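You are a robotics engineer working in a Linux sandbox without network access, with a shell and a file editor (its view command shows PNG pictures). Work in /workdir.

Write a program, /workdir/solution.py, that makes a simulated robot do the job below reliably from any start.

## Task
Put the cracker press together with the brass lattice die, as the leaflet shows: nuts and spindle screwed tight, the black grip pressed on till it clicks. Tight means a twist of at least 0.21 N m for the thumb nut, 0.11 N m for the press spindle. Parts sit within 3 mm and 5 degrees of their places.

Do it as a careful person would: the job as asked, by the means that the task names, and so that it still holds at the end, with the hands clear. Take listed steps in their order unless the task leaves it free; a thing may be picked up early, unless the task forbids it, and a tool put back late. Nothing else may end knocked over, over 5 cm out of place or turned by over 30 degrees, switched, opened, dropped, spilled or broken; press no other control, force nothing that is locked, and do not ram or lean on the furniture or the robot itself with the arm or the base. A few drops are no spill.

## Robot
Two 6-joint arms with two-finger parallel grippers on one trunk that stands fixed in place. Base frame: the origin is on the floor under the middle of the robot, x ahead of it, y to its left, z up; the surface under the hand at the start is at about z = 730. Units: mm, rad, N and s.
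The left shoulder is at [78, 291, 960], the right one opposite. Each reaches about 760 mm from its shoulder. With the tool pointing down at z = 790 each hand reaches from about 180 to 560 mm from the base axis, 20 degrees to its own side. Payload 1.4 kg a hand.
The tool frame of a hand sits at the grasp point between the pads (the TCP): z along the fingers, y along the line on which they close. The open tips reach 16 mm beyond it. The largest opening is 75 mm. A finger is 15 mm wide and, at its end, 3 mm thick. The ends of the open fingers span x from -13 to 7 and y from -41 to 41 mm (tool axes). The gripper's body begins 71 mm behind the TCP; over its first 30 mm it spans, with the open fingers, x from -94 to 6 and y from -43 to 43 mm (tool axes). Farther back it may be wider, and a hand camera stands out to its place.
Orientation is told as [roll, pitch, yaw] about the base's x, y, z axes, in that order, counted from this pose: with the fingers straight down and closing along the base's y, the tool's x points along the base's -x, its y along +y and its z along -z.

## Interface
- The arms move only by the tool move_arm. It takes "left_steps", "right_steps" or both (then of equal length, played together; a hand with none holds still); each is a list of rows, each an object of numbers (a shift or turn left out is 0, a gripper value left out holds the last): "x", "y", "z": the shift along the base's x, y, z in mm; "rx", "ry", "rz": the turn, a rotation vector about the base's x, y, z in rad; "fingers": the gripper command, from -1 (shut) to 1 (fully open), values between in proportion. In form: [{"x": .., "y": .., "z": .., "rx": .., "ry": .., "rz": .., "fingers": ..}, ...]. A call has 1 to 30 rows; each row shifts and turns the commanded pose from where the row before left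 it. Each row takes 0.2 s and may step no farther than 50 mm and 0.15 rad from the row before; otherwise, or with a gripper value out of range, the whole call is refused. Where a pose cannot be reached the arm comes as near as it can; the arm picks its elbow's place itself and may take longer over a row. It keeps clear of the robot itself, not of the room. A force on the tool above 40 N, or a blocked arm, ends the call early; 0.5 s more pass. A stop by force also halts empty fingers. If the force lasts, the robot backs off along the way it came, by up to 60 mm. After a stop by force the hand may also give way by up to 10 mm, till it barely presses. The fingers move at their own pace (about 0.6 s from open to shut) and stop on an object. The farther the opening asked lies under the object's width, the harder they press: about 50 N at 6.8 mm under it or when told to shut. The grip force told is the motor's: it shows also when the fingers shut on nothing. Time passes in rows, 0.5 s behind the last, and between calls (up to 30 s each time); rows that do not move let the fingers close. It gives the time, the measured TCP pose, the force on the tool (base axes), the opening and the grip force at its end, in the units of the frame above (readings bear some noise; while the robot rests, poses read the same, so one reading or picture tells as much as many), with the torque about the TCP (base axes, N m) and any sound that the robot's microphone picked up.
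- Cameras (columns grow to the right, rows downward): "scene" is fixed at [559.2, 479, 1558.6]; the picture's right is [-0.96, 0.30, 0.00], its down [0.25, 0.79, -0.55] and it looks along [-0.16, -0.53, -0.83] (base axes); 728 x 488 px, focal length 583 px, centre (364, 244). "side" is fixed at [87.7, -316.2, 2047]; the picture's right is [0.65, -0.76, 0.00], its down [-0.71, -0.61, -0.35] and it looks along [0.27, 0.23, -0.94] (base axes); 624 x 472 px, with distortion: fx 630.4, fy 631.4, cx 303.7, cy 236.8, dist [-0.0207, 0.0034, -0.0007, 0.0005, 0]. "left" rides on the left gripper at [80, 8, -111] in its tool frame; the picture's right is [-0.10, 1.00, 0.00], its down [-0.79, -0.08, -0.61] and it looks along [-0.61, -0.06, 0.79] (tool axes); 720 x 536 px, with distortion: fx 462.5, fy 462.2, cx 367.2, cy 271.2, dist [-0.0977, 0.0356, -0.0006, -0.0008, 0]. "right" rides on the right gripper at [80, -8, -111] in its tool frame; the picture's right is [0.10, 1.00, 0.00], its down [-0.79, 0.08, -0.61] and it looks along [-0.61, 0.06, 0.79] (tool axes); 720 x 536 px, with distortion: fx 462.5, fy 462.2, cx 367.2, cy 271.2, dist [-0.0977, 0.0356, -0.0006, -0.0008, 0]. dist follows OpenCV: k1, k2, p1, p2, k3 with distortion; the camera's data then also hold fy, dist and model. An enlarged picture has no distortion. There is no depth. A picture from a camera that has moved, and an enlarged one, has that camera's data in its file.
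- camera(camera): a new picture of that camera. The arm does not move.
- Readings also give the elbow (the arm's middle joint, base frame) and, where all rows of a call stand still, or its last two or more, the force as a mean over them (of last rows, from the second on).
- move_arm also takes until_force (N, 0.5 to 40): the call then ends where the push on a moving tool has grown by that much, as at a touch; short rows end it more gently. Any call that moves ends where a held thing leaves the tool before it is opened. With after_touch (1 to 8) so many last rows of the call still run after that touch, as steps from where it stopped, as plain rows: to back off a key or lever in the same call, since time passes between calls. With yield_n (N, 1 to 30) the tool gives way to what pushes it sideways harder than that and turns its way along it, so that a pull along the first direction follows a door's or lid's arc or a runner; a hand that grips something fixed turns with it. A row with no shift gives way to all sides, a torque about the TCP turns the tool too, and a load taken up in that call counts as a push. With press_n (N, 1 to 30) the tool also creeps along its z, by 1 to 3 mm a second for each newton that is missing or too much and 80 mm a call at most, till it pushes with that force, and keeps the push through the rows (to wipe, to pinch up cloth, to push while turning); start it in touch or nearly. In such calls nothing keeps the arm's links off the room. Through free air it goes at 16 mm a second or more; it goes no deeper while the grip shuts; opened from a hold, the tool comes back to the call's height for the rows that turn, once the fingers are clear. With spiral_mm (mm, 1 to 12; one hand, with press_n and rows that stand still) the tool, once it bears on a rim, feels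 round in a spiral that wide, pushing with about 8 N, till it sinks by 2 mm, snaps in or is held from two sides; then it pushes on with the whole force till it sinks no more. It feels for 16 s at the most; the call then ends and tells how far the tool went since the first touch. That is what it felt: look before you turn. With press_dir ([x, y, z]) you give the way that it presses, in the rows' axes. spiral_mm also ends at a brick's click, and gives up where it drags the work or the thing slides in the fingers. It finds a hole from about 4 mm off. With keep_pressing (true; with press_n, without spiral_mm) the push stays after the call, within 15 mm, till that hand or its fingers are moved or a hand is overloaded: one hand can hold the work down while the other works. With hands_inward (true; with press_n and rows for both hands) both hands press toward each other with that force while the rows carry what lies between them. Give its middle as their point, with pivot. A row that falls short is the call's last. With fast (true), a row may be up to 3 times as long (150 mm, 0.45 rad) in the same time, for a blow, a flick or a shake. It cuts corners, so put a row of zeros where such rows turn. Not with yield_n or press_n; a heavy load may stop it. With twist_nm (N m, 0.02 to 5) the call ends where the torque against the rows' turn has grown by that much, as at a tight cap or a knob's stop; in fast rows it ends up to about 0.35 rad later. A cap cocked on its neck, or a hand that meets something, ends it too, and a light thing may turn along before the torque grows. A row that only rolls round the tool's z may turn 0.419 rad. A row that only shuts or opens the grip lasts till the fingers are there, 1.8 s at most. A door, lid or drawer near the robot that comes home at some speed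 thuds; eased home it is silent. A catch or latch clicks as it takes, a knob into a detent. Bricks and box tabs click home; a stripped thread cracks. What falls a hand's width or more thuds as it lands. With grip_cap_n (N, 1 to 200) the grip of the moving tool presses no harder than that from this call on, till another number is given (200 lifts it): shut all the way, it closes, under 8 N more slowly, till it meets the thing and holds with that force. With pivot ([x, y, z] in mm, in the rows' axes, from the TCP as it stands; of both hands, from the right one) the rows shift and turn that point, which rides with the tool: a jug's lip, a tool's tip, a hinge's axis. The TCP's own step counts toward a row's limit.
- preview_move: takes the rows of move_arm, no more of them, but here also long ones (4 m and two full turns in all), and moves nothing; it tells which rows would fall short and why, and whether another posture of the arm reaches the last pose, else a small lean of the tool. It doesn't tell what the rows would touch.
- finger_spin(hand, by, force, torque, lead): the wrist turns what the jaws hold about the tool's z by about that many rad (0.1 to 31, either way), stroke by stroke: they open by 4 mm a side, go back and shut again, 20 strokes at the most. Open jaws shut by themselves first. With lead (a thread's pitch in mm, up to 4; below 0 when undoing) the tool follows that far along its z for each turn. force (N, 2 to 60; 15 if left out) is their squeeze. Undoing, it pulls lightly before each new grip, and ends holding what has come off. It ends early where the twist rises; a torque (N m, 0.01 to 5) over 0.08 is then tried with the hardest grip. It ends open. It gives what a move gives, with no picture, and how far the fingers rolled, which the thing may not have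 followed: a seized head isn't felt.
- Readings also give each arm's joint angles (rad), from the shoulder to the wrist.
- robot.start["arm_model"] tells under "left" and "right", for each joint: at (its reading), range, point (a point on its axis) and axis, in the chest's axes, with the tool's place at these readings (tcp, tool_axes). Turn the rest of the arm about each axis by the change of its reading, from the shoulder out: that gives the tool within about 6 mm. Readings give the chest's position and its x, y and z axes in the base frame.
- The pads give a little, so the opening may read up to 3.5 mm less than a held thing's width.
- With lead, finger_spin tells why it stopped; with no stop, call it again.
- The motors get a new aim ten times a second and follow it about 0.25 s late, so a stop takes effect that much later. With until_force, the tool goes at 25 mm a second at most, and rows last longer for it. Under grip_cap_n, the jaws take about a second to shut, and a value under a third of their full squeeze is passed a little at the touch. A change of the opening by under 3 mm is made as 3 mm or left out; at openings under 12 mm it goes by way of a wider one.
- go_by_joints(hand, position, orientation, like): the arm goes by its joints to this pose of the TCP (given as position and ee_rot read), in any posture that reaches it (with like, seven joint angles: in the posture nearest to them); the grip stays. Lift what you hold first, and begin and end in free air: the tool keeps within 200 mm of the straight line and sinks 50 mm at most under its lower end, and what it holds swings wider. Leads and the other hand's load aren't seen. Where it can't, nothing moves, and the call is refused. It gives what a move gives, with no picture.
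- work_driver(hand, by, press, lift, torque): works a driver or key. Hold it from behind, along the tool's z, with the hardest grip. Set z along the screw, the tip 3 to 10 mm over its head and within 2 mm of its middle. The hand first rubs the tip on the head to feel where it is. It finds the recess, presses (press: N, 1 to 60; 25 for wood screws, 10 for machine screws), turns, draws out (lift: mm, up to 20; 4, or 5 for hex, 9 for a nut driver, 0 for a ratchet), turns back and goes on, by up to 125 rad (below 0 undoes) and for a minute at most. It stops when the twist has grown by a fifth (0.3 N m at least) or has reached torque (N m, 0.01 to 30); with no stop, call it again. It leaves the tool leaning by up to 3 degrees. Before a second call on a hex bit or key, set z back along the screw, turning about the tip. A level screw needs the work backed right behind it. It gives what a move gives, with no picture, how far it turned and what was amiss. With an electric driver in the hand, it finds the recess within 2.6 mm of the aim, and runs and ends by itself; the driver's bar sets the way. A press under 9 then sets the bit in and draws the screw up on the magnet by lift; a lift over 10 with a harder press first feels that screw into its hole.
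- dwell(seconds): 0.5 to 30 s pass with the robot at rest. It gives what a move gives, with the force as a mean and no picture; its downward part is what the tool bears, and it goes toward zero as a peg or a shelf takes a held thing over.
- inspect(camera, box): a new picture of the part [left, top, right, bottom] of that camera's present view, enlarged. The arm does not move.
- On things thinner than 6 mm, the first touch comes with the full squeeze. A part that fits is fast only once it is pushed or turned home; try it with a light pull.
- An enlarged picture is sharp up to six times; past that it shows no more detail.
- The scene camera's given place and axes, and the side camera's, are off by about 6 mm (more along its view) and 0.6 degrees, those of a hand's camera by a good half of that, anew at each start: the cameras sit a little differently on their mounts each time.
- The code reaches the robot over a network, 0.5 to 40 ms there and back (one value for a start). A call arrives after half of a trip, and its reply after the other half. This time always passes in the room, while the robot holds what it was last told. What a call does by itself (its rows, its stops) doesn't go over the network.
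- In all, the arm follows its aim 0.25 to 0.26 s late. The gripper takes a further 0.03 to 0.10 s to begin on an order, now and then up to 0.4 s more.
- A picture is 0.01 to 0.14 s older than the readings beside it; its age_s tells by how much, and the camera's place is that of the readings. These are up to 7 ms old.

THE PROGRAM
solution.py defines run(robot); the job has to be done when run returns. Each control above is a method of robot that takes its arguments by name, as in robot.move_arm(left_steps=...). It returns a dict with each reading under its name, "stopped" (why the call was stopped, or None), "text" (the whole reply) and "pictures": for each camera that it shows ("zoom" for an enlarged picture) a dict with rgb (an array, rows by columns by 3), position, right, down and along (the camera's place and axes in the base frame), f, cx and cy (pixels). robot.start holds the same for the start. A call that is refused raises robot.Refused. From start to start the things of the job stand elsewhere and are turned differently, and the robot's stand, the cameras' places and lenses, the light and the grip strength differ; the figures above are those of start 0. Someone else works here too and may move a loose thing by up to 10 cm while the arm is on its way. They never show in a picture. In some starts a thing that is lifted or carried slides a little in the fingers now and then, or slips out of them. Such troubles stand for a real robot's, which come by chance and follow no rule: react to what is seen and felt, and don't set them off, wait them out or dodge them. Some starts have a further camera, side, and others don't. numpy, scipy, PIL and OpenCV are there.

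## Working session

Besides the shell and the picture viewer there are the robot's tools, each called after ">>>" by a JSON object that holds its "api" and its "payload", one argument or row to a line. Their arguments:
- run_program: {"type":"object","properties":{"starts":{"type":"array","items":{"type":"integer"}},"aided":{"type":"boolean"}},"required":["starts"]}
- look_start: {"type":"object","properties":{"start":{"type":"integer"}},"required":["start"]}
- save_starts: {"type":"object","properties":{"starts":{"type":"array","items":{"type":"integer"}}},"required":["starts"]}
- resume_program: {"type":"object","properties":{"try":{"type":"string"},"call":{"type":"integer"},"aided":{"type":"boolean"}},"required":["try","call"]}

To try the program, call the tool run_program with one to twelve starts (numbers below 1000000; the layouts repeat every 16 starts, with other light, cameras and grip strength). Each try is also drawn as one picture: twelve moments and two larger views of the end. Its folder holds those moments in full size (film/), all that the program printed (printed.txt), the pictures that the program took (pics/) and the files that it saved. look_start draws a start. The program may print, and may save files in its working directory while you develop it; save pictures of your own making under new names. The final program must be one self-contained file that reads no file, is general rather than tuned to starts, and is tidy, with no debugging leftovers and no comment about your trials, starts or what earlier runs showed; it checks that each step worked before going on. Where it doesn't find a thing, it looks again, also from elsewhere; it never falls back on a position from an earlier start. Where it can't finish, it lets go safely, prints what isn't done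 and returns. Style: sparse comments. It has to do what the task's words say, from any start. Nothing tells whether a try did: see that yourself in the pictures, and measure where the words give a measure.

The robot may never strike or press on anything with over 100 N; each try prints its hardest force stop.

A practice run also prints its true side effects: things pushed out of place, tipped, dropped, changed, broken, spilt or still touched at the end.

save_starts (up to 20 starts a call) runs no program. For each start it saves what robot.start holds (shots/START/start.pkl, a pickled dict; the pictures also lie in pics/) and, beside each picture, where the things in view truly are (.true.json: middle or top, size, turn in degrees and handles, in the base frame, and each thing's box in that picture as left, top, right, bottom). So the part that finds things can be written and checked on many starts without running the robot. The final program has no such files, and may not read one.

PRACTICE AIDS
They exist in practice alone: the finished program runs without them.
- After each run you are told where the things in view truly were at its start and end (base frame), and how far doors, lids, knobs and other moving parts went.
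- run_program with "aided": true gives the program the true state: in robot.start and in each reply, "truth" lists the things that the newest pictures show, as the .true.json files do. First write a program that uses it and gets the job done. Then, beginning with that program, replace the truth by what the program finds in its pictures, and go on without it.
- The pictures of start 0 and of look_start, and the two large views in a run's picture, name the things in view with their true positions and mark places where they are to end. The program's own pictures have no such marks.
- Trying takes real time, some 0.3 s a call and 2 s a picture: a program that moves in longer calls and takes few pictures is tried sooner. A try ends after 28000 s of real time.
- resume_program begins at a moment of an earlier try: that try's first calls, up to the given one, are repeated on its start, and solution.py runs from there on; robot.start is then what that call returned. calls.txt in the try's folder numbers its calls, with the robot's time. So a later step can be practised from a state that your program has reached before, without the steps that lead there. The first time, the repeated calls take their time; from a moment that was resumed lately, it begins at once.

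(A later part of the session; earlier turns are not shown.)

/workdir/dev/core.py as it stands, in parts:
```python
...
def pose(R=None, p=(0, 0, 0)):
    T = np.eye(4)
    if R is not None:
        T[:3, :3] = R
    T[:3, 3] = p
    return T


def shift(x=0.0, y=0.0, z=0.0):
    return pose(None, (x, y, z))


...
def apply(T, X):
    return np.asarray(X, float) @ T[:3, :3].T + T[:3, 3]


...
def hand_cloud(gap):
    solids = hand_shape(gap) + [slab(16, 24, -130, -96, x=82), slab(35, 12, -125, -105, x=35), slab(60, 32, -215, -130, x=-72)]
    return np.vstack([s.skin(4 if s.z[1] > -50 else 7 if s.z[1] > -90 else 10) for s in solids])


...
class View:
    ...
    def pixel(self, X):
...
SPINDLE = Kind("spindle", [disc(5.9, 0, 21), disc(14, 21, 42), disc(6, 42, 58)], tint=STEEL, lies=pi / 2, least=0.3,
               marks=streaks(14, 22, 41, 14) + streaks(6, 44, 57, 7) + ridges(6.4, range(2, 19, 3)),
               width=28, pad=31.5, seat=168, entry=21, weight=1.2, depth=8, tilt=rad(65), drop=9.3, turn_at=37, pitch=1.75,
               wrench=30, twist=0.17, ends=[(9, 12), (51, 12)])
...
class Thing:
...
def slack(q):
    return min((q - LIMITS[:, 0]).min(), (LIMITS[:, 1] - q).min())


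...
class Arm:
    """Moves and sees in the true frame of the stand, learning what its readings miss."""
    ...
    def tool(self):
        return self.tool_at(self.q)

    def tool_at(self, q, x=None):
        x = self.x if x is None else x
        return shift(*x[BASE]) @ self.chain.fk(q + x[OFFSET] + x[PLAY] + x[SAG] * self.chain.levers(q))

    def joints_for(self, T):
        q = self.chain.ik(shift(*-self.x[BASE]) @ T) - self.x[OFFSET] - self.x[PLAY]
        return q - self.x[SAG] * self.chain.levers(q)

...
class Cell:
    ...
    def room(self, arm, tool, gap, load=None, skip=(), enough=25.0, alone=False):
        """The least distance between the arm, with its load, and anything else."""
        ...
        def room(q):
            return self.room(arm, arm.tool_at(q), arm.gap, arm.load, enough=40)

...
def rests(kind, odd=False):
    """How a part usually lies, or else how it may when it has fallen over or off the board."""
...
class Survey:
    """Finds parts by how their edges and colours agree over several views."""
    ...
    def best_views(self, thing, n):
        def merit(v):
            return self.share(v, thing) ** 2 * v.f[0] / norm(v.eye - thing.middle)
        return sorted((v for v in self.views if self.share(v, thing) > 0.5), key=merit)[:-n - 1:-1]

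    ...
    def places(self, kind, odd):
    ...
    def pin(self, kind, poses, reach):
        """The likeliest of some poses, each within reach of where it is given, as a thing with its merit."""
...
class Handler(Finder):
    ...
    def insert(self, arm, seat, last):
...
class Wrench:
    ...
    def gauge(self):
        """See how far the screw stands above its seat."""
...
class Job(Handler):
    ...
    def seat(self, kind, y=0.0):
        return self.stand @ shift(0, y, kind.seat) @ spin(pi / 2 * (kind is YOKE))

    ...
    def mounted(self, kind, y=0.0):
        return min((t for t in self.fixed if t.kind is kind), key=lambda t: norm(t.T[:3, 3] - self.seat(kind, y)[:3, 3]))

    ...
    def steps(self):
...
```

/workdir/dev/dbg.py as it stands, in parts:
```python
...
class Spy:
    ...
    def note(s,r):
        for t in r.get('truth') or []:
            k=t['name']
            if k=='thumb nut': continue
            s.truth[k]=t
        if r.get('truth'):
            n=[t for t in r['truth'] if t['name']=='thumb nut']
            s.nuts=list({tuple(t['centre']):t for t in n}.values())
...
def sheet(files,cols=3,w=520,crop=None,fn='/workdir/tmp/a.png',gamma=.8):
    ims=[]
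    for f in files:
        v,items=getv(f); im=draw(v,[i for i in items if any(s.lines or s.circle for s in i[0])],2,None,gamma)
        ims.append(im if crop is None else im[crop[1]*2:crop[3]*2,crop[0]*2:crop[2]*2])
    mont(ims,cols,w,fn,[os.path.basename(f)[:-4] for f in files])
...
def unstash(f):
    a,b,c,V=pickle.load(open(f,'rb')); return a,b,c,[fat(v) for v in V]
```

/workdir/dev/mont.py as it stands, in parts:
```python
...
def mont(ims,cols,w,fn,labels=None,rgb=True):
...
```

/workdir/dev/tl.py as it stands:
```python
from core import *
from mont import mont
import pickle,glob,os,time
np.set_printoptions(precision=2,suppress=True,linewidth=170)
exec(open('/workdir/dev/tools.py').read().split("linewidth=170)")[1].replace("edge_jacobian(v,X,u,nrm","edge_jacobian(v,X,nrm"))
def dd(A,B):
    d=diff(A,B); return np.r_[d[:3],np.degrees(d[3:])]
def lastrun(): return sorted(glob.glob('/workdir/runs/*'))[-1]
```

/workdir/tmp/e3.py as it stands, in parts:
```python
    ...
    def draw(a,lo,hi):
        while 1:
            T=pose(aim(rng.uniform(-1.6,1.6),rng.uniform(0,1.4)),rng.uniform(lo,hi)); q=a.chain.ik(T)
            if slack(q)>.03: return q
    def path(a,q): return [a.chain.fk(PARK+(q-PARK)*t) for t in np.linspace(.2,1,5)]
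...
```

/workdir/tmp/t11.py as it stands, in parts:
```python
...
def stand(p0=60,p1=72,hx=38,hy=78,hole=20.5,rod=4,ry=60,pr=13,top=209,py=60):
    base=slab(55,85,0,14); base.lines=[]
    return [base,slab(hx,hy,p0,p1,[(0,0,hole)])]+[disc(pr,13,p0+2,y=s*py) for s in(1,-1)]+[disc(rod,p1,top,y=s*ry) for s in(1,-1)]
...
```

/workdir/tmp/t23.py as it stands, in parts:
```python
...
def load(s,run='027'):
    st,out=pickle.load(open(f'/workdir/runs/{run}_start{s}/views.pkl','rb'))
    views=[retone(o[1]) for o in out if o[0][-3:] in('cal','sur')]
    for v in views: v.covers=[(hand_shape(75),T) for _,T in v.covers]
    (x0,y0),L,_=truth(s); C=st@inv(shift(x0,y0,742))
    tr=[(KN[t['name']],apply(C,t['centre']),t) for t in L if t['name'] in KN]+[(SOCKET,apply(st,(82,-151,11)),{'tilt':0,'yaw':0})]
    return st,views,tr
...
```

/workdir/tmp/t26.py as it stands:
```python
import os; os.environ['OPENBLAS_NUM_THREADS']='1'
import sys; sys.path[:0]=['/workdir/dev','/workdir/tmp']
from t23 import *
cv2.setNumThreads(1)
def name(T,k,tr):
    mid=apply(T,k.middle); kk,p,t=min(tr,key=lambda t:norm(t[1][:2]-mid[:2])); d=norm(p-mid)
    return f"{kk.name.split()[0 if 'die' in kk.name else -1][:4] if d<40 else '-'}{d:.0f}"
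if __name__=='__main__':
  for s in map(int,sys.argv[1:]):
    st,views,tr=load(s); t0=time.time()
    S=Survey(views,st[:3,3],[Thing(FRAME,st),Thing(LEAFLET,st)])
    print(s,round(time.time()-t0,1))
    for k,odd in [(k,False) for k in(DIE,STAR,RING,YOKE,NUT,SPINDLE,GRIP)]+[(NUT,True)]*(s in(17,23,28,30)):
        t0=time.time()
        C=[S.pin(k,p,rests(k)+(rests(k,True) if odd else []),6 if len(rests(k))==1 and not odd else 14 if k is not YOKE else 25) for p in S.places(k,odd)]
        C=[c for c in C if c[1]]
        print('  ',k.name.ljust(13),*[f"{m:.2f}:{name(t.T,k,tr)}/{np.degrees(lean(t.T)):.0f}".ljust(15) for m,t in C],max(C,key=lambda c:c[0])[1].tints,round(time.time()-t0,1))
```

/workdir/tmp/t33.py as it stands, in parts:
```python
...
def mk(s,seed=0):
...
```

```bash
cd /workdir; echo == 32; sed -n '/===== 12 /,$p' runs/038_start32/log.txt | cut -c1-200 | head -42; echo == 36;  sed -n '/===== 17 /,$p' runs/038_start36/log.txt | cut -c1-200 | head -12
```

```text
== 32
===== 12 tighten a thumb nut
CHECKPOINT 12 643 t 1109.5
sweep left 2.24 57.00000000000001
  gauge thumb nut 0.54 0.21 [-0.01  0.02  0.27] count 0.6 [('yoke', 925.0, 0), (939.0, -40.0, 0), (939.0, -55.0, 0)]
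    stroke 1.35 False 27.8 27.8 49.8 0.0 [ 4.11  1.25 -1.44] [(938.0, -119.0, 0), (939.0, -55.0, 0)]
  gauge thumb nut 0.59 0.58 [ 0.25 -0.58  0.28] count 0.33 [('yoke', 925.0, 0), (938.0, -119.0, 0), (939.0, -55.0, 0)]
    stroke 1.35 False 27.8 27.8 49.6 -0.01 [ 1.52  1.76 -1.1 ] [(938.0, 168.0, 0), (939.0, -55.0, 0)]
  gauge thumb nut 0.58 0.39 [ 0.23 -0.34 -0.21] count 0.04 [('yoke', 925.0, 0), (938.0, 168.0, 0), (939.0, -55.0, 0)]
    stroke 1.35 False 28.5 27.8 49.8 0.08 [ 5.69  0.12 -3.64] [(938.0, 95.0, 0), (939.0, -55.0, 0)]
  gauge thumb nut 0.65 0.54 [ 0.2  -0.23 -0.06] count 0.0 [('yoke', 925.0, 0), (938.0, 95.0, 0), (939.0, -55.0, 0)]
    stroke 1.35 False 27.8 27.8 49.5 0.12 [ 1.56  4.28 -6.62] [(937.0, 21.0, 0), (939.0, -55.0, 0)]
  gauge thumb nut 0.66 0.54 [ 0.04 -0.08 -0.1 ] count 0.0 [('yoke', 925.0, 1), (937.0, 21.0, 0), (939.0, -55.0, 0)]
    stroke 1.35 False 28.5 27.4 44.9 0.08 [-0.82  5.63 -6.27] [(937.0, -28.0, 0), (939.0, -54.0, 0)]
  gauge thumb nut 0.68 0.6 [ 0.35 -0.49 -0.03] count 0.0 [('yoke', 925.0, 1), (937.0, -27.0, 0), (939.0, -54.0, 0)]
   STOP 695 move_arm stopped in row 22 (left hand): the held thing left the tool; the commanded pose is now the measured one
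    stroke 1.11 False 28.9 0.0 38.3 0.05 [ -7.34  20.02 -12.32] [(937.0, -40.0, 0), (939.0, -56.0, 0)]
TROUBLE the hand is pushed off the thumb nut 696 1223.6
stand 0.51 [491.   -66.28 742.  ]
calibrate left [0.73 0.81 0.69 0.77 0.76] [-0.    0.18  0.01 -2.8   0.74  2.  ] [-1.1   7.66  0.56]
calibrate right [0.71 0.78 0.83 0.86 0.67] [ 0.26 -0.36 -0.02  1.19  2.81 -5.32] [ 7.2  16.09  1.76]
sweep left 2.24 57.00000000000001
  gauge thumb nut 0.67 0.52 [ 0.28 -0.32  0.4 ] count 0.0 [('yoke', 925.0, 1), (937.0, -40.0, 0), (939.0, -56.0, 0)]
   STOP 742 move_arm stopped in row 5 (left hand): the torque grew by the amount asked; the commanded pose is now the measured one
    stroke 0.06 True 27.4 27.8 49.7 0.06 [-0.88 -2.42 -4.6 ] [(937.0, -41.0, 0), (939.0, -56.0, 0)]
   STOP 747 move_arm stopped in row 8 (left hand): the held thing left the tool; the commanded pose is now the measured one
    stroke 0.58 False 27.4 0.0 37.8 0.0 [-10.08   4.17   3.34] 
  gauge thumb nut 0.69 0.53 [ 0.27 -0.34  0.12] count 0.07 [('yoke', 925.0, 1), (937.0, -43.0, 0), (939.0, -56.0, 0)]
   STOP 756 move_arm stopped in row 6 (left hand): the torque grew by the amount asked; the commanded pose is now the measured one
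    stroke 0.09 True 27.4 27.4 50.7 0.06 [ 0.52 -1.76 -3.45] [(937.0, -44.0, 0), (939.0, -56.0, 0)]
   STOP 762 move_arm stopped in row 7 (left hand): the held thing left the tool; the commanded pose is now the measured one
    stroke 0.45 False 27.4 0.0 35.3 0.01 [-8.24 -5.03  4.67] 
TROUBLE the hand is pushed off the thumb nut 763 1333.6
sweep left 2.24 57.00000000000001
  gauge thumb nut 0.7 0.46 [ 0.12 -0.18 -0.06] count 0.08 [('yoke', 925.0, 1), (937.0, -43.0, 0), (939.0, -54.0, 0)]
   STOP 780 move_arm stopped in row 7 (left hand): the torque grew by the amount asked; the commanded pose is now the measured one
    stroke 0.14 True 27.4 27.8 50.6 0.1 [-0.25 -1.58 -3.72] [(937.0, -44.0, 0), (939.0, -54.0, 0)]
   STOP 785 move_arm stopped in row 8 (left hand): the held thing left the tool; the commanded pose is now the measured one
    stroke 0.47 False 27.8 0.0 34.3 -0.09 [-9.65  1.74  3.97] 
  gauge thumb nut 0.66 0.4 [ 0.11 -0.11  0.16] count 0.0 [('yoke', 925.0, 1), (937.0, -44.0, 0), (939.0, -53.0, 0)]
    stroke 1.35 False 0.0 0.0 37.9 -0.03 [ -7.68 -14.28   5.65] [(937.0, -44.0, 0), (939.0, -52.0, 0)]
TROUBLE the fingers missed the thumb nut 794 1385.0
sweep left 2.24 57.00000000000001
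== 36
===== 17 run the spindle down
CHECKPOINT 17 812 t 1439.6
sweep right 2.24 57.00000000000001
  gauge spindle 0.63 0.57 [-0.07  0.37 10.38] count 9.3 [('yoke', 925.0, 0), (938.0, -179.0, 0), (938.0, -53.0, 0), ('sp', 948.0, -161.0, 0)]
TROUBLE the hand is pushed off the spindle 819 1451.5
sweep right 2.24 57.00000000000001
  gauge spindle 0.51 0.49 [-0.21  0.06 10.13] count 9.84 [('yoke', 925.0, 0), (938.0, -179.0, 0), (938.0, -53.0, 0), ('sp', 948.0, -161.0, 0)]
TROUBLE the hand is pushed off the spindle 835 1486.6
sweep right 2.24 57.00000000000001
  gauge spindle 0.55 0.59 [-0.33 -0.11 11.37] count 9.98 [('yoke', 925.0, 0), (938.0, -179.0, 0), (938.0, -53.0, 0), ('sp', 948.0, -160.0, 0)]
TROUBLE the hand is pushed off the spindle 851 1523.3
sweep right 2.24 57.00000000000001
```

```bash
cd /workdir; echo 44; sed -n '/===== 7 /,$p' runs/038_start44/log.txt | cut -c1-400 | sed -n '23,34p'; echo 40; sed -n '/===== 7 /,$p' runs/038_start40/log.txt | cut -c1-400 | grep -n -E "SHORT|TROUBLE|STOP" | head; for s in 39 33; do echo $s; grep -E "TROUBLE|STOP.*(left the|force|block)|tightened|SHORT" runs/038_start$s/log.txt | cut -c1-160; done; echo 36; grep -E "TROUBLE|STOP.*(left the|force|block)|tightened|SHORT" runs/038_start36/log.txt | cut -c1-160 | head -12
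```

```text
44
SHORT ['row 5 (row 5: joint 4 at its end (1 is at the shoulder); short by 6.0 mm and 0.0 rad)']
TROUBLE the right arm fell short 262 388.6
SHORT ['row 3 (row 3: joint 4 at its end (1 is at the shoulder); short by 8.0 mm and 0.0 rad)']
TROUBLE the right arm fell short 264 390.4
SHORT ['row 3 (row 3: joint 4 at its end (1 is at the shoulder); short by 8.0 mm and 0.0 rad)']
TROUBLE the right arm fell short 266 392.3
SHORT ['row 3 (row 3: joint 4 at its end (1 is at the shoulder); short by 7.0 mm and 0.0 rad)']
TROUBLE the right arm fell short 268 394.1
SHORT ['row 2 (row 2: joint 4 at its end (1 is at the shoulder); short by 5.0 mm and 0.0 rad)']
TROUBLE the right arm fell short 270 395.7
SHORT ['row 3 (row 3: joint 4 at its end (1 is at the shoulder); short by 7.0 mm and 0.0 rad)']
SHORT ['row 3 (row 3: joint 4 at its end (1 is at the shoulder); short by 8.0 mm and 0.0 rad)']
40
34:TROUBLE the yoke would not go home 412 655.9
35:   STOP 415 move_arm stopped in row 30 (right hand): the arm was blocked; the commanded pose is now the measured one
36:TROUBLE stopped in row 30 (right hand): the arm was blocked; the commanded pose is now the measured one 415 671.4
37:SHORT ['row 1 (row 1: joint 3, 4 at its end (1 is at the shoulder); short by 17.0 mm and 0.07 rad)']
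38:TROUBLE the right arm fell short 417 673.3
39:   STOP 418 move_arm stopped in row 11 (right hand): the arm was blocked; the commanded pose is now the measured one
40:TROUBLE stopped in row 11 (right hand): the arm was blocked; the commanded pose is now the measured one 418 676.8
41:SHORT ['row 1 (row 1: joint 3, 4 at its end (1 is at the shoulder); short by 3.0 mm and 0.017 rad)']
42:TROUBLE the right arm fell short 420 678.7
43:SHORT ['row 1 (row 1: joint 3, 4 at its end (1 is at the shoulder); short by 8.0 mm and 0.035 rad)']
39
   STOP 101 move_arm stopped in row 13 (right hand): the arm was blocked; the commanded pose is now the measured one
TROUBLE stopped in row 13 (right hand): the arm was blocked; the commanded pose is now the measured one 101 160.8
SHORT ['row 1 (row 1: joint 3, 4 at its end (1 is at the shoulder); short by 7.0 mm and 0.0 rad)']
SHORT ['row 1 (row 1: joint 3, 4 at its end (1 is at the shoulder); short by 6.0 mm and 0.0 rad)']
TROUBLE the right arm fell short 106 165.3
SHORT ['row 2 (row 2: joint 4 at its end (1 is at the shoulder); short by 15.0 mm and 0.017 rad)']
SHORT ['row 2 (row 2: joint 4 at its end (1 is at the shoulder); short by 14.0 mm and 0.017 rad)']
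TROUBLE the right arm fell short 111 170.1
TROUBLE the hand is pushed off the thumb nut 332 511.4
TROUBLE the hand is pushed off the thumb nut 570 981.0
TROUBLE the hand is pushed off the thumb nut 625 1098.0
TROUBLE the hand is pushed off the thumb nut 647 1143.8
tightened thumb nut 9.0 3 0.11 []
tightened thumb nut 4.1 3 0.0 []
tightened thumb nut 4.4 3 0.09 []
tightened thumb nut 4.5 3 0.07 []
tightened spindle 4.1 3 0.46 []
TROUBLE the stand is not where it was 1119 2019.3
33
TROUBLE the lattice die is not where it was 46 89.2
tightened thumb nut 10.3 3 0.0 []
tightened thumb nut 5.1 3 0.0 []
tightened thumb nut 4.4 3 0.07 []
tightened thumb nut 4.0 3 0.0 []
tightened spindle 4.0 3 0.95 []
36
TROUBLE the thumb nut is not where it was 415 700.3
tightened thumb nut 8.4 3 0.0 []
tightened thumb nut 8.6 3 0.05 []
tightened thumb nut 4.6 3 0.04 []
tightened thumb nut 4.0 3 0.0 []
TROUBLE the hand is pushed off the spindle 819 1451.5
TROUBLE the hand is pushed off the spindle 835 1486.6
TROUBLE the hand is pushed off the spindle 851 1523.3
TROUBLE the fingers missed the spindle 869 1564.4
TROUBLE the fingers missed the spindle 887 1602.7
TROUBLE the hand is pushed off the spindle 903 1638.5
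```

```bash
cd /workdir; cat tmp/s.py; ls runs/038_start36/v08* | head -12; python3 -c "
import pickle
s=pickle.load(open('shots/0/start.pkl','rb'))
print([j['range'] for j in s['arm_model']['right']['joints']] if 'joints' in s['arm_model']['right'] else s['arm_model']['right'].keys())"; grep -n "def hand_shape" -A22 src/a_geo.py
```

```text
import sys
sys.path.insert(0,'/workdir/dev')
from dbg import *
d=sys.argv[1]; fs=sorted(glob.glob(f'/workdir/runs/{d}*/v*.pkl'))
a,b=int(sys.argv[2]),int(sys.argv[3])
fs=[f for f in fs if a<=int(os.path.basename(f)[1:].split('_')[0])<=b]
cols=int(sys.argv[4]) if len(sys.argv)>4 else 3
sheet(fs,cols,1500//cols)
runs/038_start36/v0801_load.pkl
runs/038_start36/v0806_load.pkl
runs/038_start36/v0808_load.pkl
runs/038_start36/v0812_seated.pkl
runs/038_start36/v0815_gauge.pkl
runs/038_start36/v0831_gauge.pkl
runs/038_start36/v0847_gauge.pkl
runs/038_start36/v0863_gauge.pkl
runs/038_start36/v0881_gauge.pkl
runs/038_start36/v0899_gauge.pkl
dict_keys(['at', 'range', 'point', 'axis', 'slides', 'tcp', 'tool_axes'])
227:def hand_shape(gap):
228-    tip = [(x, y, z) for z, t, xs in ((16, 3.3, (5, -4)), (11, 4, (7, -9)), (-5, 6.7, (7, -24))) for x in xs for y in (0, t)]
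229-    mid = [(x, y, z) for z, t, xs in ((-5, 6.7, (7, -24)), (-42, 20.5, (7, -59))) for x in xs for y in (0, t)]
230-    root = [(x, y, z) for z, t, xs in ((-42, 20.5, (7, -59)), (-55, 25, (7, -94)), (-68, 25, (7, -94))) for x in xs
231-            for y in (0, t if x > -70 else 16)]
232-    fingers = [Solid([(x, s * (gap / 2 + y), z) for x, y, z in piece]) for piece in (tip, mid, root) for s in (1, -1)]
233-    return fingers + [slab(50, 43, -88, -60, x=-44), disc(30, -180, -88, x=-44)]
234-
235-
236-@lru_cache(maxsize=None)
237-def hand_cloud(gap):
238-    solids = hand_shape(gap) + [slab(16, 24, -130, -96, x=82), slab(35, 12, -125, -105, x=35), slab(60, 32, -215, -130, x=-72)]
239-    return np.vstack([s.skin(4 if s.z[1] > -50 else 7 if s.z[1] > -90 else 10) for s in solids])
240-
241-
242-# ---------------------------------------------------------------- pictures
243-
244-
245-class View:
246-    def __init__(self, picture, T=None):
247-        self.rgb = picture["rgb"]
248-        self.h, self.w = self.rgb.shape[:2]
249-        axes = np.array([picture[k] for k in ("right", "down", "along")]).T
```

View /workdir/runs/038_start36/film.png

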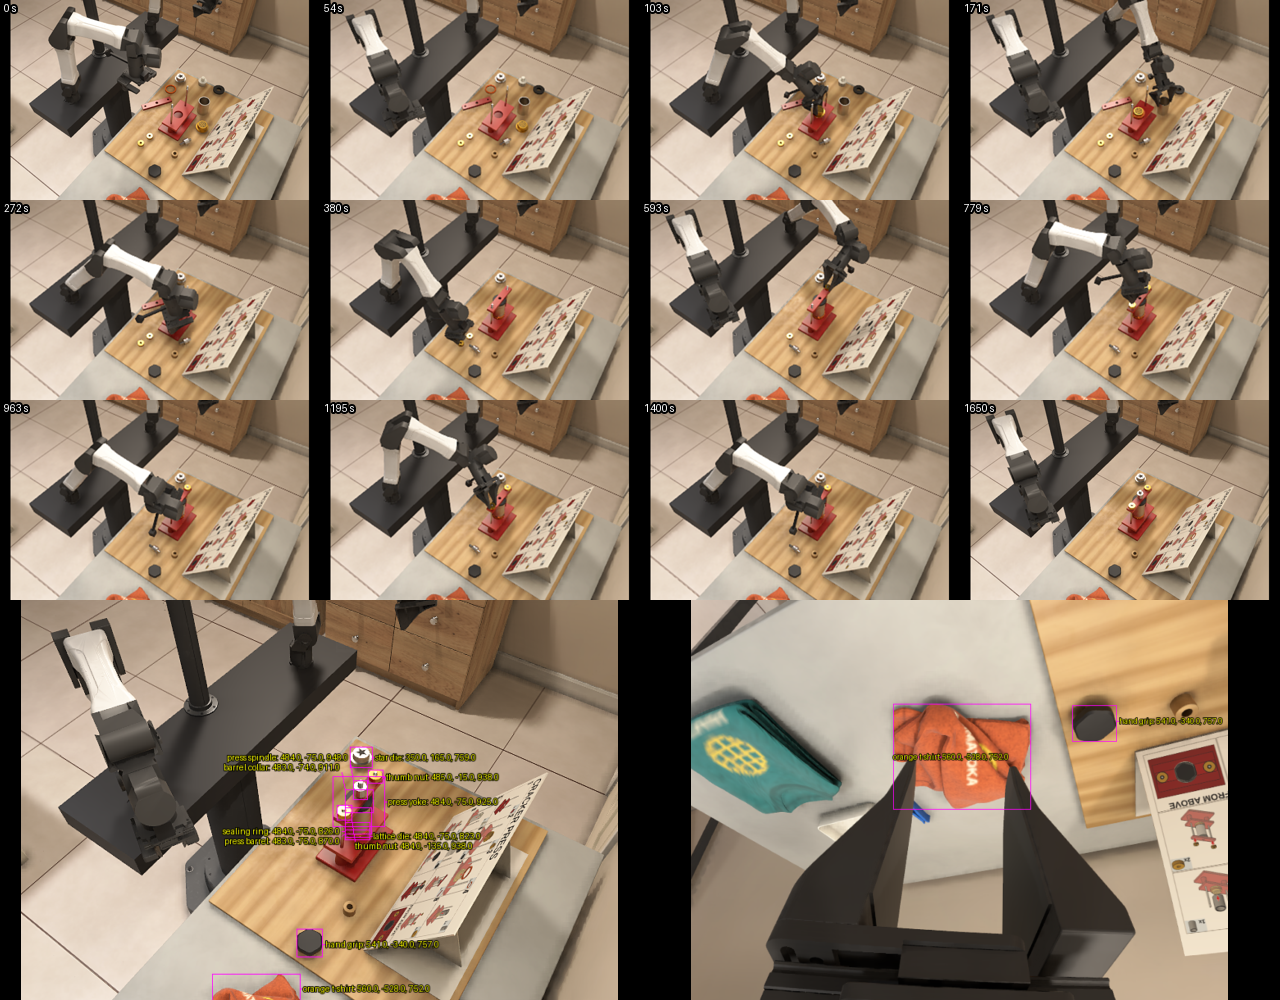

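```bash
cd /workdir; python3 -c "
import pickle,numpy as np
s=pickle.load(open('shots/0/start.pkl','rb'))
print(np.round(s['arm_model']['right']['range'],2).tolist())"; ls runs/038_start39/v0{09,10,32,56}* runs/038_start40/v03[56]*| tr '\n' ' '; python3 - <<'E'
import sys; sys.path.insert(0,'/workdir/dev')
from dbg import *
R='/workdir/runs/038_start'
fs=[R+'36/v0815_gauge.pkl']+sorted(glob.glob(R+'39/v032*gauge.pkl'))[:1]+sorted(glob.glob(R+'39/v0[01][09]*.pkl'))[:0]+sorted(glob.glob(R+'39/v009*.pkl'))[-1:]+sorted(glob.glob(R+'40/v03[56]*load.pkl'))[:3]
print(fs); sheet(fs,3,500)
E
```

```text
[[-2.58, 3.02], [-1.54, 2.06], [0.0, 0.0], [0.03, 3.05], [-1.54, 1.54], [0.03, 3.11], [-2.06, 2.06]]
runs/038_start39/v0093_load.pkl runs/038_start39/v0095_load.pkl runs/038_start39/v0099_seated.pkl runs/038_start39/v0322_gauge.pkl runs/038_start39/v0566_gauge.pkl runs/038_start40/v0356_load.pkl runs/038_start40/v0360_load.pkl runs/038_start40/v0368_load.pkl ['/workdir/runs/038_start36/v0815_gauge.pkl', '/workdir/runs/038_start39/v0322_gauge.pkl', '/workdir/runs/038_start39/v0099_seated.pkl', '/workdir/runs/038_start40/v0356_load.pkl', '/workdir/runs/038_start40/v0360_load.pkl', '/workdir/runs/038_start40/v0368_load.pkl']ls: cannot access 'runs/038_start39/v010*': No such file or directory
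```

View /workdir/tmp/a.png

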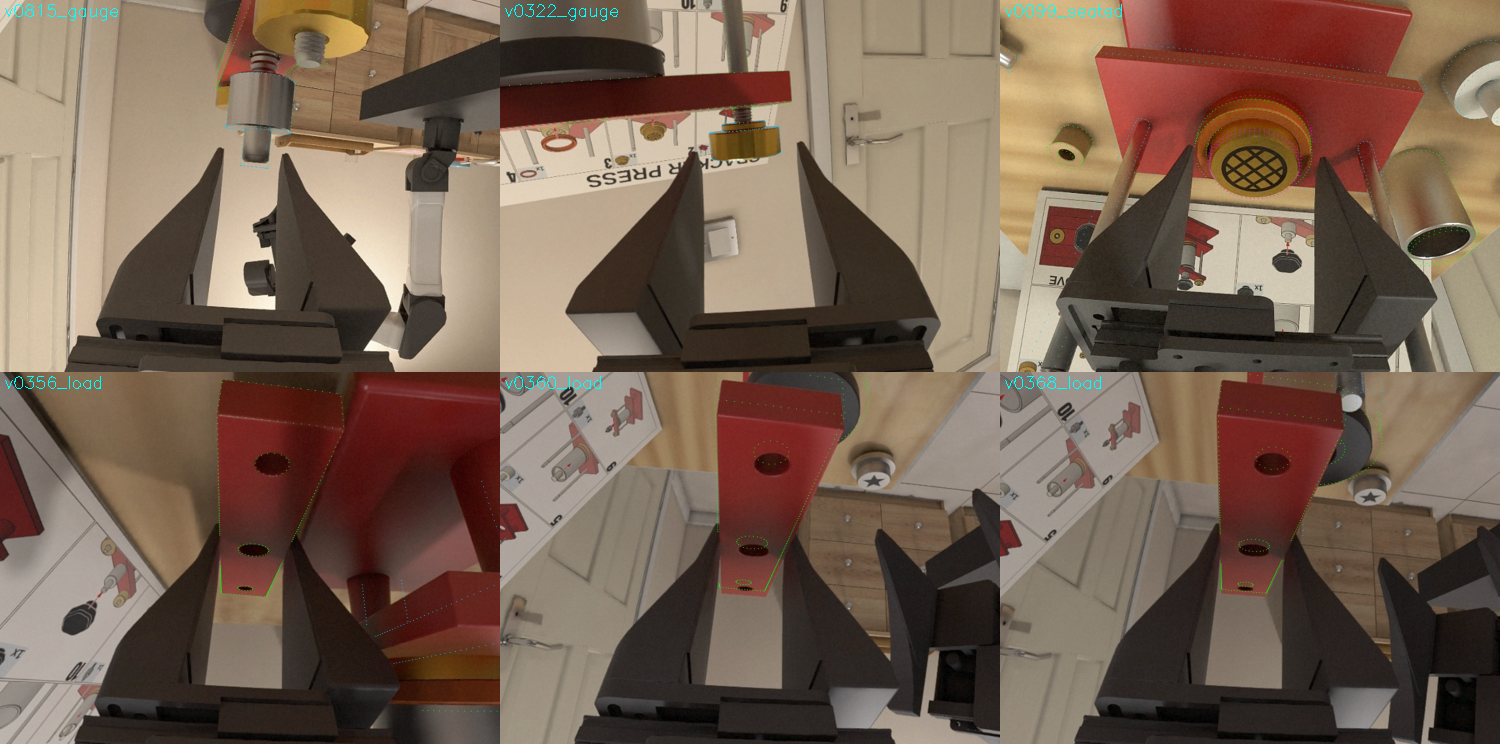

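```bash
cd /workdir; python3 - <<'E'
import sys; sys.path.insert(0,'/workdir/dev')
from dbg import *
np.set_printoptions(precision=2,suppress=True,linewidth=200)
R='/workdir/runs/038_start'
for f in sorted(glob.glob(R+'36/v08*.pkl')):
    v,items=pickle.load(open(f,'rb')); print(f[-14:],v.gap,v.q)
for f in sorted(glob.glob(R+'40/v03[4-7]*.pkl')):
    v,items=pickle.load(open(f,'rb')); print(f[-14:],v.gap,v.q,v.tool[:3,3],v.covers[1][1][:3,3])
E
awk '$1>=806 && $1<=822{printf "%s %.1f %s | ", $1, $2-p, $4} {p=$2}' runs/038_start36/calls.txt; echo; grep -E "STOP|SHORT|TROUBLE|=====" runs/038_start40/log.txt | head -14 | cut -c1-150;  awk '$1>=354 && $1<=368{printf "%s %.1f %s | ", $1, $2-p, $4} {p=$2}' runs/038_start40/calls.txt
```

```text
v0801_load.pkl 11 [ 0.48  0.14  2.45 -1.03  1.54 -0.02]
v0806_load.pkl 11 [ 0.48  0.23  2.49 -1.15  1.55 -0.02]
v0808_load.pkl 11 [ 0.48  0.23  2.49 -1.16  1.56 -0.03]
812_seated.pkl 16 [ 0.48  0.05  2.41 -0.88  1.55 -0.03]
0815_gauge.pkl 26 [ 0.25  0.7   1.01  1.27  0.61 -1.42]
0831_gauge.pkl 26 [ 0.25  0.71  1.    1.28  0.61 -1.42]
0847_gauge.pkl 26 [ 0.25  0.7   1.01  1.27  0.61 -1.42]
0863_gauge.pkl 26 [ 0.25  0.7   1.    1.28  0.62 -1.42]
0881_gauge.pkl 27 [ 0.25  0.71  0.98  1.3   0.61 -1.42]
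0899_gauge.pkl 27 [ 0.24  0.71  0.99  1.29  0.62 -1.42]
v0343_seen.pkl 43 [ 0.44  1.29  0.54  0.99  1.14 -1.05] [568.04 -39.07 789.28] [ 301.67  407.67 1019.96]
v0349_seen.pkl 43 [ 0.43  1.35  0.52  0.94  1.13 -1.07] [571.13 -38.36 762.61] [ 301.57  407.67 1019.96]
v0356_load.pkl 30 [ 0.43  1.45  0.28  1.13  1.12 -1.07] [565.8  -43.77 770.41] [ 301.47  407.67 1019.86]
v0360_load.pkl 30 [ 0.52  0.91  0.46  1.36  1.14 -0.96] [497.15 -22.25 995.66] [385.21  22.99 947.15]
v0368_load.pkl 30 [ 0.5   0.94  0.46  1.36  1.13 -1.01] [506.25 -30.08 978.56] [384.08  20.97 947.78]
v0371_load.pkl 30 [ 0.53  0.95  0.46  1.35  1.14 -0.99] [500.67 -19.77 970.75] [384.08  20.94 947.98]
v0374_load.pkl 30 [ 0.53  0.95  0.45  1.36  1.13 -0.97] [500.25 -20.48 974.94] [384.17  20.97 947.99]
806 0.0 camera | 807 1.3 move_arm | 808 0.0 camera | 809 1.2 move_arm | 810 0.9 move_arm | 811 2.7 move_arm | 812 0.0 camera | 813 1.4 move_arm | 814 6.3 move_arm | 815 0.0 camera | 816 2.0 move_arm | 817 0.8 move_arm | 818 0.7 move_arm | 819 0.7 move_arm | 820 0.9 move_arm | 821 1.5 move_arm | 822 6.6 move_arm | 
===== 0 find the parts
===== 1 set in the lattice die
===== 2 set in the sealing ring
===== 3 set in the barrel
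===== 4 set in the piston
TROUBLE the spindle is not where it was 169 284.3
TROUBLE the spindle is not where it was 196 333.8
TROUBLE the spindle is not where it was 223 383.5
TROUBLE the spindle is not where it was 250 433.1
===== 5 set in the collar
===== 6 lay the spindle ready
===== 7 put the yoke on
TROUBLE the yoke would not go home 412 655.9
   STOP 415 move_arm stopped in row 30 (right hand): the arm was blocked; the commanded pose is now the measured one
354 0.9 move_arm | 355 1.5 move_arm | 356 0.0 camera | 357 4.7 move_arm | 358 10.3 move_arm | 359 0.0 camera | 360 0.2 camera | 361 1.5 move_arm | 362 0.7 move_arm | 363 0.7 move_arm | 364 0.7 move_arm | 365 0.8 move_arm | 366 1.5 move_arm | 367 0.0 camera | 368 0.1 camera | 
```

```bash
cd /workdir/tmp; cat > t36.py <<'E'
from t33 import *
j=mk(32); j.loose=[]
for a in j.arms: a.x[:]=0; a.x[SAG]=SAG_MEAN
for x0,y0 in ((485,-75),(485,25),(535,-75),(535,-125)):
  st=shift(x0,y0,742); j.stand=st; j.centre=st[:3,3]
  base=[Thing(FRAME,st),Thing(LEAFLET,st)]+[Thing(k,j.seat(k)) for k in (DIE,RING,BARREL,COLLAR,YOKE)]+[Thing(NUT,j.seat(NUT,y)) for y in (ROD,-ROD)]
  for kind,y,at in ((NUT,ROD,12),(NUT,-ROD,12),(SPINDLE,0,35)):
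    j.fixed=base+[Thing(SPINDLE,j.seat(SPINDLE))]*(kind is SPINDLE); th=j.mounted(kind,y); seat=j.seat(kind,y); out=[]
    for tilt in (65,72,80,90):
      best=(0,)
      for arm in j.arms:
        run=[]
        for h in np.arange(2.6,-2.6,-.07):
            tool=shift(*seat[:3,3]+at*UP)@pose(aim(h,rad(tilt)))@shift(z=-2)
            def clear(T,skip): return j.room(arm,T,kind.width+14,skip=[th,*skip],enough=10,alone=True)>=10
            fine=min(slack(arm.joints_for(shift(z=z)@tool)) for z in (0,10,35))>.08 and clear(tool,[j.mounted(YOKE)]) and clear(shift(z=10)@tool,[])
            run=run+[h] if fine else []
            if len(run)>best[0]: best=len(run),arm.side[0],round(np.degrees(run[0])),round(np.degrees(run[-1]))
      out.append(best[1:])
    print(x0,y0,kind.name[-3:],y,out)
for tilt in (57,65,72,80,90):
    print(tilt,[round(apply(pose(aim(0,rad(tilt)))@shift(z=-d),hand_cloud(43)[hand_cloud(43)[:,2]>-60])[:,2].min(),1) for d in (8,4,2,0)])
E
python3 t36.py; grep -E "^survey|^examine" ../runs/038_start40/log.txt | sed -n '5,9p' | cut -c1-330
```

```text
485 -75 nut 60.0 [('l', 33, -104), ('l', 33, -108), ('l', 21, -96), ('l', 17, -92)]
485 -75 nut -60.0 [('r', 93, -52), ('r', 93, -52), ('r', 77, -36), ('r', 73, -32)]
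485 -75 dle 0 [('l', -68, -104), ('l', 17, -15), ('l', 13, -15), ('l', 13, -15)]
485 25 nut 60.0 [('l', 45, -100), ('l', 45, -100), ('l', 29, -84), ('l', 25, -80)]
485 25 nut -60.0 [('r', 101, -40), ('r', 101, -40), ('r', 89, -23), ('r', 85, -19)]
485 25 dle 0 [('l', -68, -104), ('l', 17, -15), ('l', 13, -15), ('l', 13, -15)]
535 -75 nut 60.0 [('l', 29, -96), ('l', 33, -100), ('l', 25, -92), ('l', 21, -88)]
535 -75 nut -60.0 [('r', 89, -52), ('r', 89, -52), ('r', 77, -40), ('r', 73, -36)]
535 -75 dle 0 [('l', 17, -15), ('l', 17, -15), ('l', 13, -15), ('l', 13, -15)]
535 -125 nut 60.0 [('l', 17, -92), ('l', 21, -96), ('l', 25, -100), ('l', 21, -96)]
535 -125 nut -60.0 [('r', 85, -60), ('r', 85, -56), ('r', 69, -44), ('r', 65, -40)]
535 -125 dle 0 [('r', 17, -15), ('r', 17, -15), ('l', 13, -15), ('l', 13, -15)]
57 [np.float64(-8.6), np.float64(-10.7), np.float64(-11.8), np.float64(-12.9)]
65 [np.float64(-7.9), np.float64(-9.6), np.float64(-10.4), np.float64(-11.3)]
72 [np.float64(-7.6), np.float64(-8.8), np.float64(-9.4), np.float64(-10.1)]
80 [np.float64(-7.4), np.float64(-8.1), np.float64(-8.5), np.float64(-8.8)]
90 [np.float64(-7.0), np.float64(-7.0), np.float64(-7.0), np.float64(-7.0)]
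examine barrel 0.73 [-20, 289, 40, 0] gone []
examine piston 0.74 [-15, 174, 25, 0] gone ['spindle']
survey [('piston', 0.8, -15, 175, 25, 0), ('collar', 0.72, 102, 255, 8, 0), ('ar die', 0.74, -134, 240, 17, 0), ('grip', 0.74, -21, -265, 15, 0), ('yoke', 0.92, 88, -3, 6, 0), ('socket', 0.66, 80, -150, 11, 0), ('mb nut', 0.74, 93, -183, 7, 0), ('mb nut', 0.64, 45, -133, 7, 0), ('pindle', 0.53, 9, 323, 14, 90)]
examine piston 0.74 [-15, 174, 25, 0] gone ['spindle']
survey [('piston', 0.8, -14, 175, 25, 0), ('collar', 0.72, 103, 256, 8, 0), ('ar die', 0.74, -133, 240, 17, 0), ('grip', 0.74, -21, -265, 15, 0), ('yoke', 0.92, 88, -3, 6, 0), ('socket', 0.66, 79, -150, 11, 0), ('mb nut', 0.74, 93, -183, 7, 0), ('mb nut', 0.64, 45, -133, 7, 0), ('pindle', 0.5, 3, 321, 14, 90)]
```

```bash
cd /workdir; grep -E "^survey" runs/038_start40/log.txt | grep -o "('pindle.*" | cut -c1-50; grep -n "def unstash" -A10 dev/dbg.py; python3 - <<'E'
import sys; sys.path.insert(0,'/workdir/dev')
from dbg import *
f=sorted(glob.glob('/workdir/runs/038_start40/s*_survey.pkl'))[0]
st,fixed,loose,views=unstash(f)
sp=[t for t in loose if t.kind is SPINDLE][0]
S=Survey(views,st[:3,3],fixed); ims=[]
for t in loose:
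    if t is not sp: S.note(t)
tr=Thing(SPINDLE,shift(*st[:3,3]+(52,-237,0))@rests(SPINDLE)[0]); tr=S.pin(SPINDLE,[shift(*st[:3,3]+(52,-237,0))@T for T in rests(SPINDLE)],15); print(sp.merit,tr.merit)
for t in (sp,tr):
  for v in S.best_views(t,4):
    u=v.pixel(t.middle).ravel().astype(int); im=draw(v,[(SPINDLE.shape,t.T)],2,None,.8); im=cv2.copyMakeBorder(im,200,200,200,200,0); ims.append(im[u[1]*2+50:u[1]*2+350,u[0]*2+50:u[0]*2+350])
  while len(ims)%4: ims.append(ims[0]*0)
mont(ims,4,280,'/workdir/tmp/a.png',['']*len(ims))
E
```

```text
('pindle', 0.49, 51, -236, 14, 90)]
('pindle', 0.4, 16, 323, 14, 90)]
('pindle', 0.53, 9, 323, 14, 90)]
('pindle', 0.5, 3, 321, 14, 90)]
('pindle', 0.5, 5, 322, 14, 90)]
('pindle', 0.42, 48, -238, 14, 90)]
127:def unstash(f):
128-    a,b,c,V=pickle.load(open(f,'rb')); return a,b,c,[fat(v) for v in V]
0.4892347763200093 0.5081706031226978
```

View /workdir/tmp/a.png

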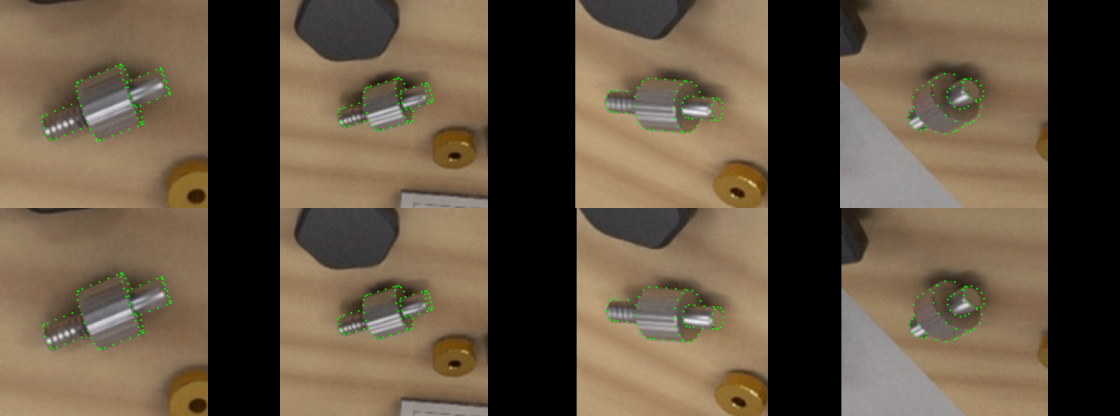

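```bash
cd /workdir; grep -E "^survey" runs/038_start40/log.txt | head -2| cut -c1-420; python3 - <<'E'
import sys; sys.path.insert(0,'/workdir/dev')
from dbg import *
f=sorted(glob.glob('/workdir/runs/038_start40/s*_survey.pkl'))[2]
st,fixed,loose,views=unstash(f)
sp=[t for t in loose if t.kind is SPINDLE][0]
S=Survey(views,st[:3,3],fixed); ims=[]
for t in loose:
    if t is not sp: S.note(t)
tr=S.pin(SPINDLE,[shift(*st[:3,3]+(52,-237,0))@T for T in rests(SPINDLE)],15); print(len(views),sp.merit,tr.merit)
for p in S.places(SPINDLE,False):
    t=S.pin(SPINDLE,[shift(*p)@T for T in rests(SPINDLE)],.45*SPINDLE.size); print(np.round(p-st[:3,3]),round(t.merit,2),len(S.best_views(t,5)))
for t in (sp,tr):
  for v in S.best_views(t,4):
    u=v.pixel(t.middle).ravel().astype(int); im=draw(v,[(SPINDLE.shape,t.T)],2,None,.8); im=cv2.copyMakeBorder(im,200,200,200,200,0); ims.append(im[u[1]*2+50:u[1]*2+350,u[0]*2+50:u[0]*2+350])
  while len(ims)%4: ims.append(ims[0]*0)
mont(ims,4,280,'/workdir/tmp/a.png',['']*len(ims))
E
```

```text
survey [('barrel', 0.66, -21, 290, 40, 0), ('g ring', 1.05, -146, 134, 4, 0), ('piston', 0.81, -15, 175, 25, 0), ('collar', 0.76, 101, 255, 8, 0), ('ce die', 0.71, -130, 5, 17, 0), ('ar die', 0.67, -134, 241, 17, 0), ('grip', 0.79, -22, -265, 15, 0), ('socket', 0.67, 79, -150, 11, 0), ('mb nut', 0.7, 93, -183, 7, 0), ('mb nut', 0.62, 45, -133, 7, 0), ('pindle', 0.49, 51, -236, 14, 90)]
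survey [('barrel', 0.6, -20, 290, 40, 0), ('g ring', 1.05, -146, 134, 4, 0), ('piston', 0.8, -15, 175, 25, 0), ('collar', 0.72, 101, 255, 8, 0), ('ce die', 0.71, -130, 5, 17, 0), ('ar die', 0.74, -134, 240, 17, 0), ('grip', 0.74, -21, -264, 15, 0), ('yoke', 0.92, 87, -4, 6, 0), ('socket', 0.66, 80, -150, 11, 0), ('mb nut', 0.74, 94, -183, 7, 0), ('mb nut', 0.64, 45, -133, 7, 0), ('pindle', 0.4, 16, 323, 14, 90)]
8 0.5342976468719518 0.36970130052986167
[  52. -238.    0.] 0.5 3
[-200. -118.    0.] 0.25 2
[-28. 338.   0.] 0.55 1
[-200.  118.    0.] 0.21 2
[-200.  208.    0.] 0.34 1
[-200.  160.    0.] 0.3 1
```

View /workdir/tmp/a.png

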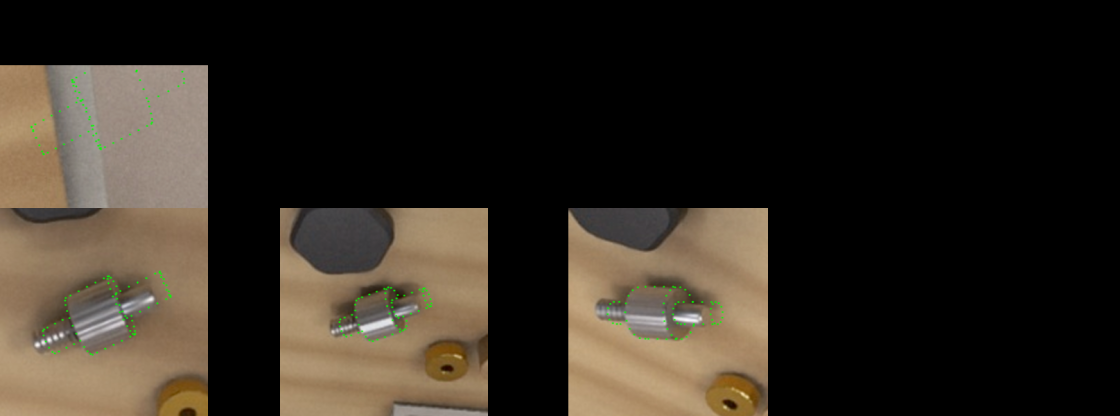

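```bash
cd /workdir; sed -n '/===== 2 /,/===== 3 /p' runs/038_start39/log.txt | head -3 | cut -c1-200; awk '$1>=96 && $1<=104{printf "%s %.1f %s | ", $1, $2-p, $4} {p=$2}' runs/038_start39/calls.txt; cd tmp; cat > t37.py <<'E'
import sys; sys.path.insert(0,'/workdir/dev')
from dbg import *
np.set_printoptions(precision=2,suppress=True,linewidth=200)
n,j,_=pickle.load(open(sys.argv[1],'rb'))
class Done(Exception): pass
def follow(a,qs,*r,**k):
    print(a.side,'gap',a.gap,'stand',j.stand[:3,3])
    for i,q in enumerate([a.goal]+qs[:18]):
        T=a.tool_at(q); print(i,q,T[:3,3]-j.stand[:3,3],round(np.degrees(acos(-T[2,2]))),round(j.room(a,T,a.gap,a.load,enough=40),1))
    raise Done
Arm.follow=follow
try: dict(enumerate(j.steps()))[int(sys.argv[2])][1]()
except Done: pass
E
python3 t37.py ../runs/038_start39/ck_02.pkl 2
```

```text
===== 2 set in the sealing ring
CHECKPOINT 02 66 t 110.8
examine sealing ring 1.02 [-169, -136, 4, 0] gone []
96 1.2 move_arm | 97 1.3 move_arm | 98 1.7 move_arm | 99 0.1 camera | 100 7.7 move_arm | 101 3.6 move_arm | 102 0.8 move_arm | 103 1.0 go_by_joints | 104 0.9 move_arm | right gap 49.0 stand [547.39 -77.95 742.  ]
0 [0.5  0.5  1.79 0.04 1.81 0.41] [-11.04  -0.55 132.94] 46 9.9
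1 [0.5  0.49 1.79 0.05 1.81 0.41] [-14.01  -0.58 137.26] 46 10.3
2 [0.51 0.44 1.81 0.08 1.82 0.42] [-21.89  -0.86 148.18] 46 14.1
3 [0.53 0.39 1.83 0.12 1.83 0.43] [-33.09  -1.73 162.56] 46 22.3
4 [0.54 0.32 1.85 0.16 1.84 0.44] [-45.83  -3.31 177.48] 46 33.3
5 [0.55 0.27 1.87 0.2  1.84 0.44] [-57.96  -5.33 190.46] 46 40.0
6 [0.56 0.22 1.89 0.23 1.85 0.45] [-67.06  -7.15 199.49] 46 40.0
7 [0.56 0.21 1.89 0.24 1.85 0.45] [-70.63  -7.94 202.89] 46 40.0
8 [0.56 0.21 1.89 0.24 1.85 0.45] [-70.63  -7.94 202.89] 46 40.0
9 [0.55 0.21 1.9  0.27 1.84 0.44] [-73.97 -14.93 197.39] 44 40.0
10 [0.51 0.21 1.91 0.33 1.81 0.4 ] [-83.84 -33.11 183.81] 40 40.0
11 [0.47 0.21 1.93 0.42 1.76 0.35] [-100.26  -57.86  166.97] 33 40.0
12 [0.41 0.22 1.95 0.52 1.7  0.29] [-122.22  -84.38  151.23] 26 40.0
13 [0.36 0.22 1.97 0.62 1.65 0.23] [-146.92 -108.41  139.44] 18 40.0
14 [0.31 0.22 1.99 0.71 1.6  0.18] [-170.15 -126.97  132.42] 11 40.0
15 [0.28 0.23 2.   0.77 1.57 0.14] [-187.23 -138.63  129.3 ] 7 40.0
16 [0.26 0.23 2.01 0.79 1.56 0.12] [-193.81 -142.71  128.51] 5 40.0
17 [0.26 0.23 2.01 0.79 1.56 0.12] [-193.81 -142.71  128.51] 5 40.0
```

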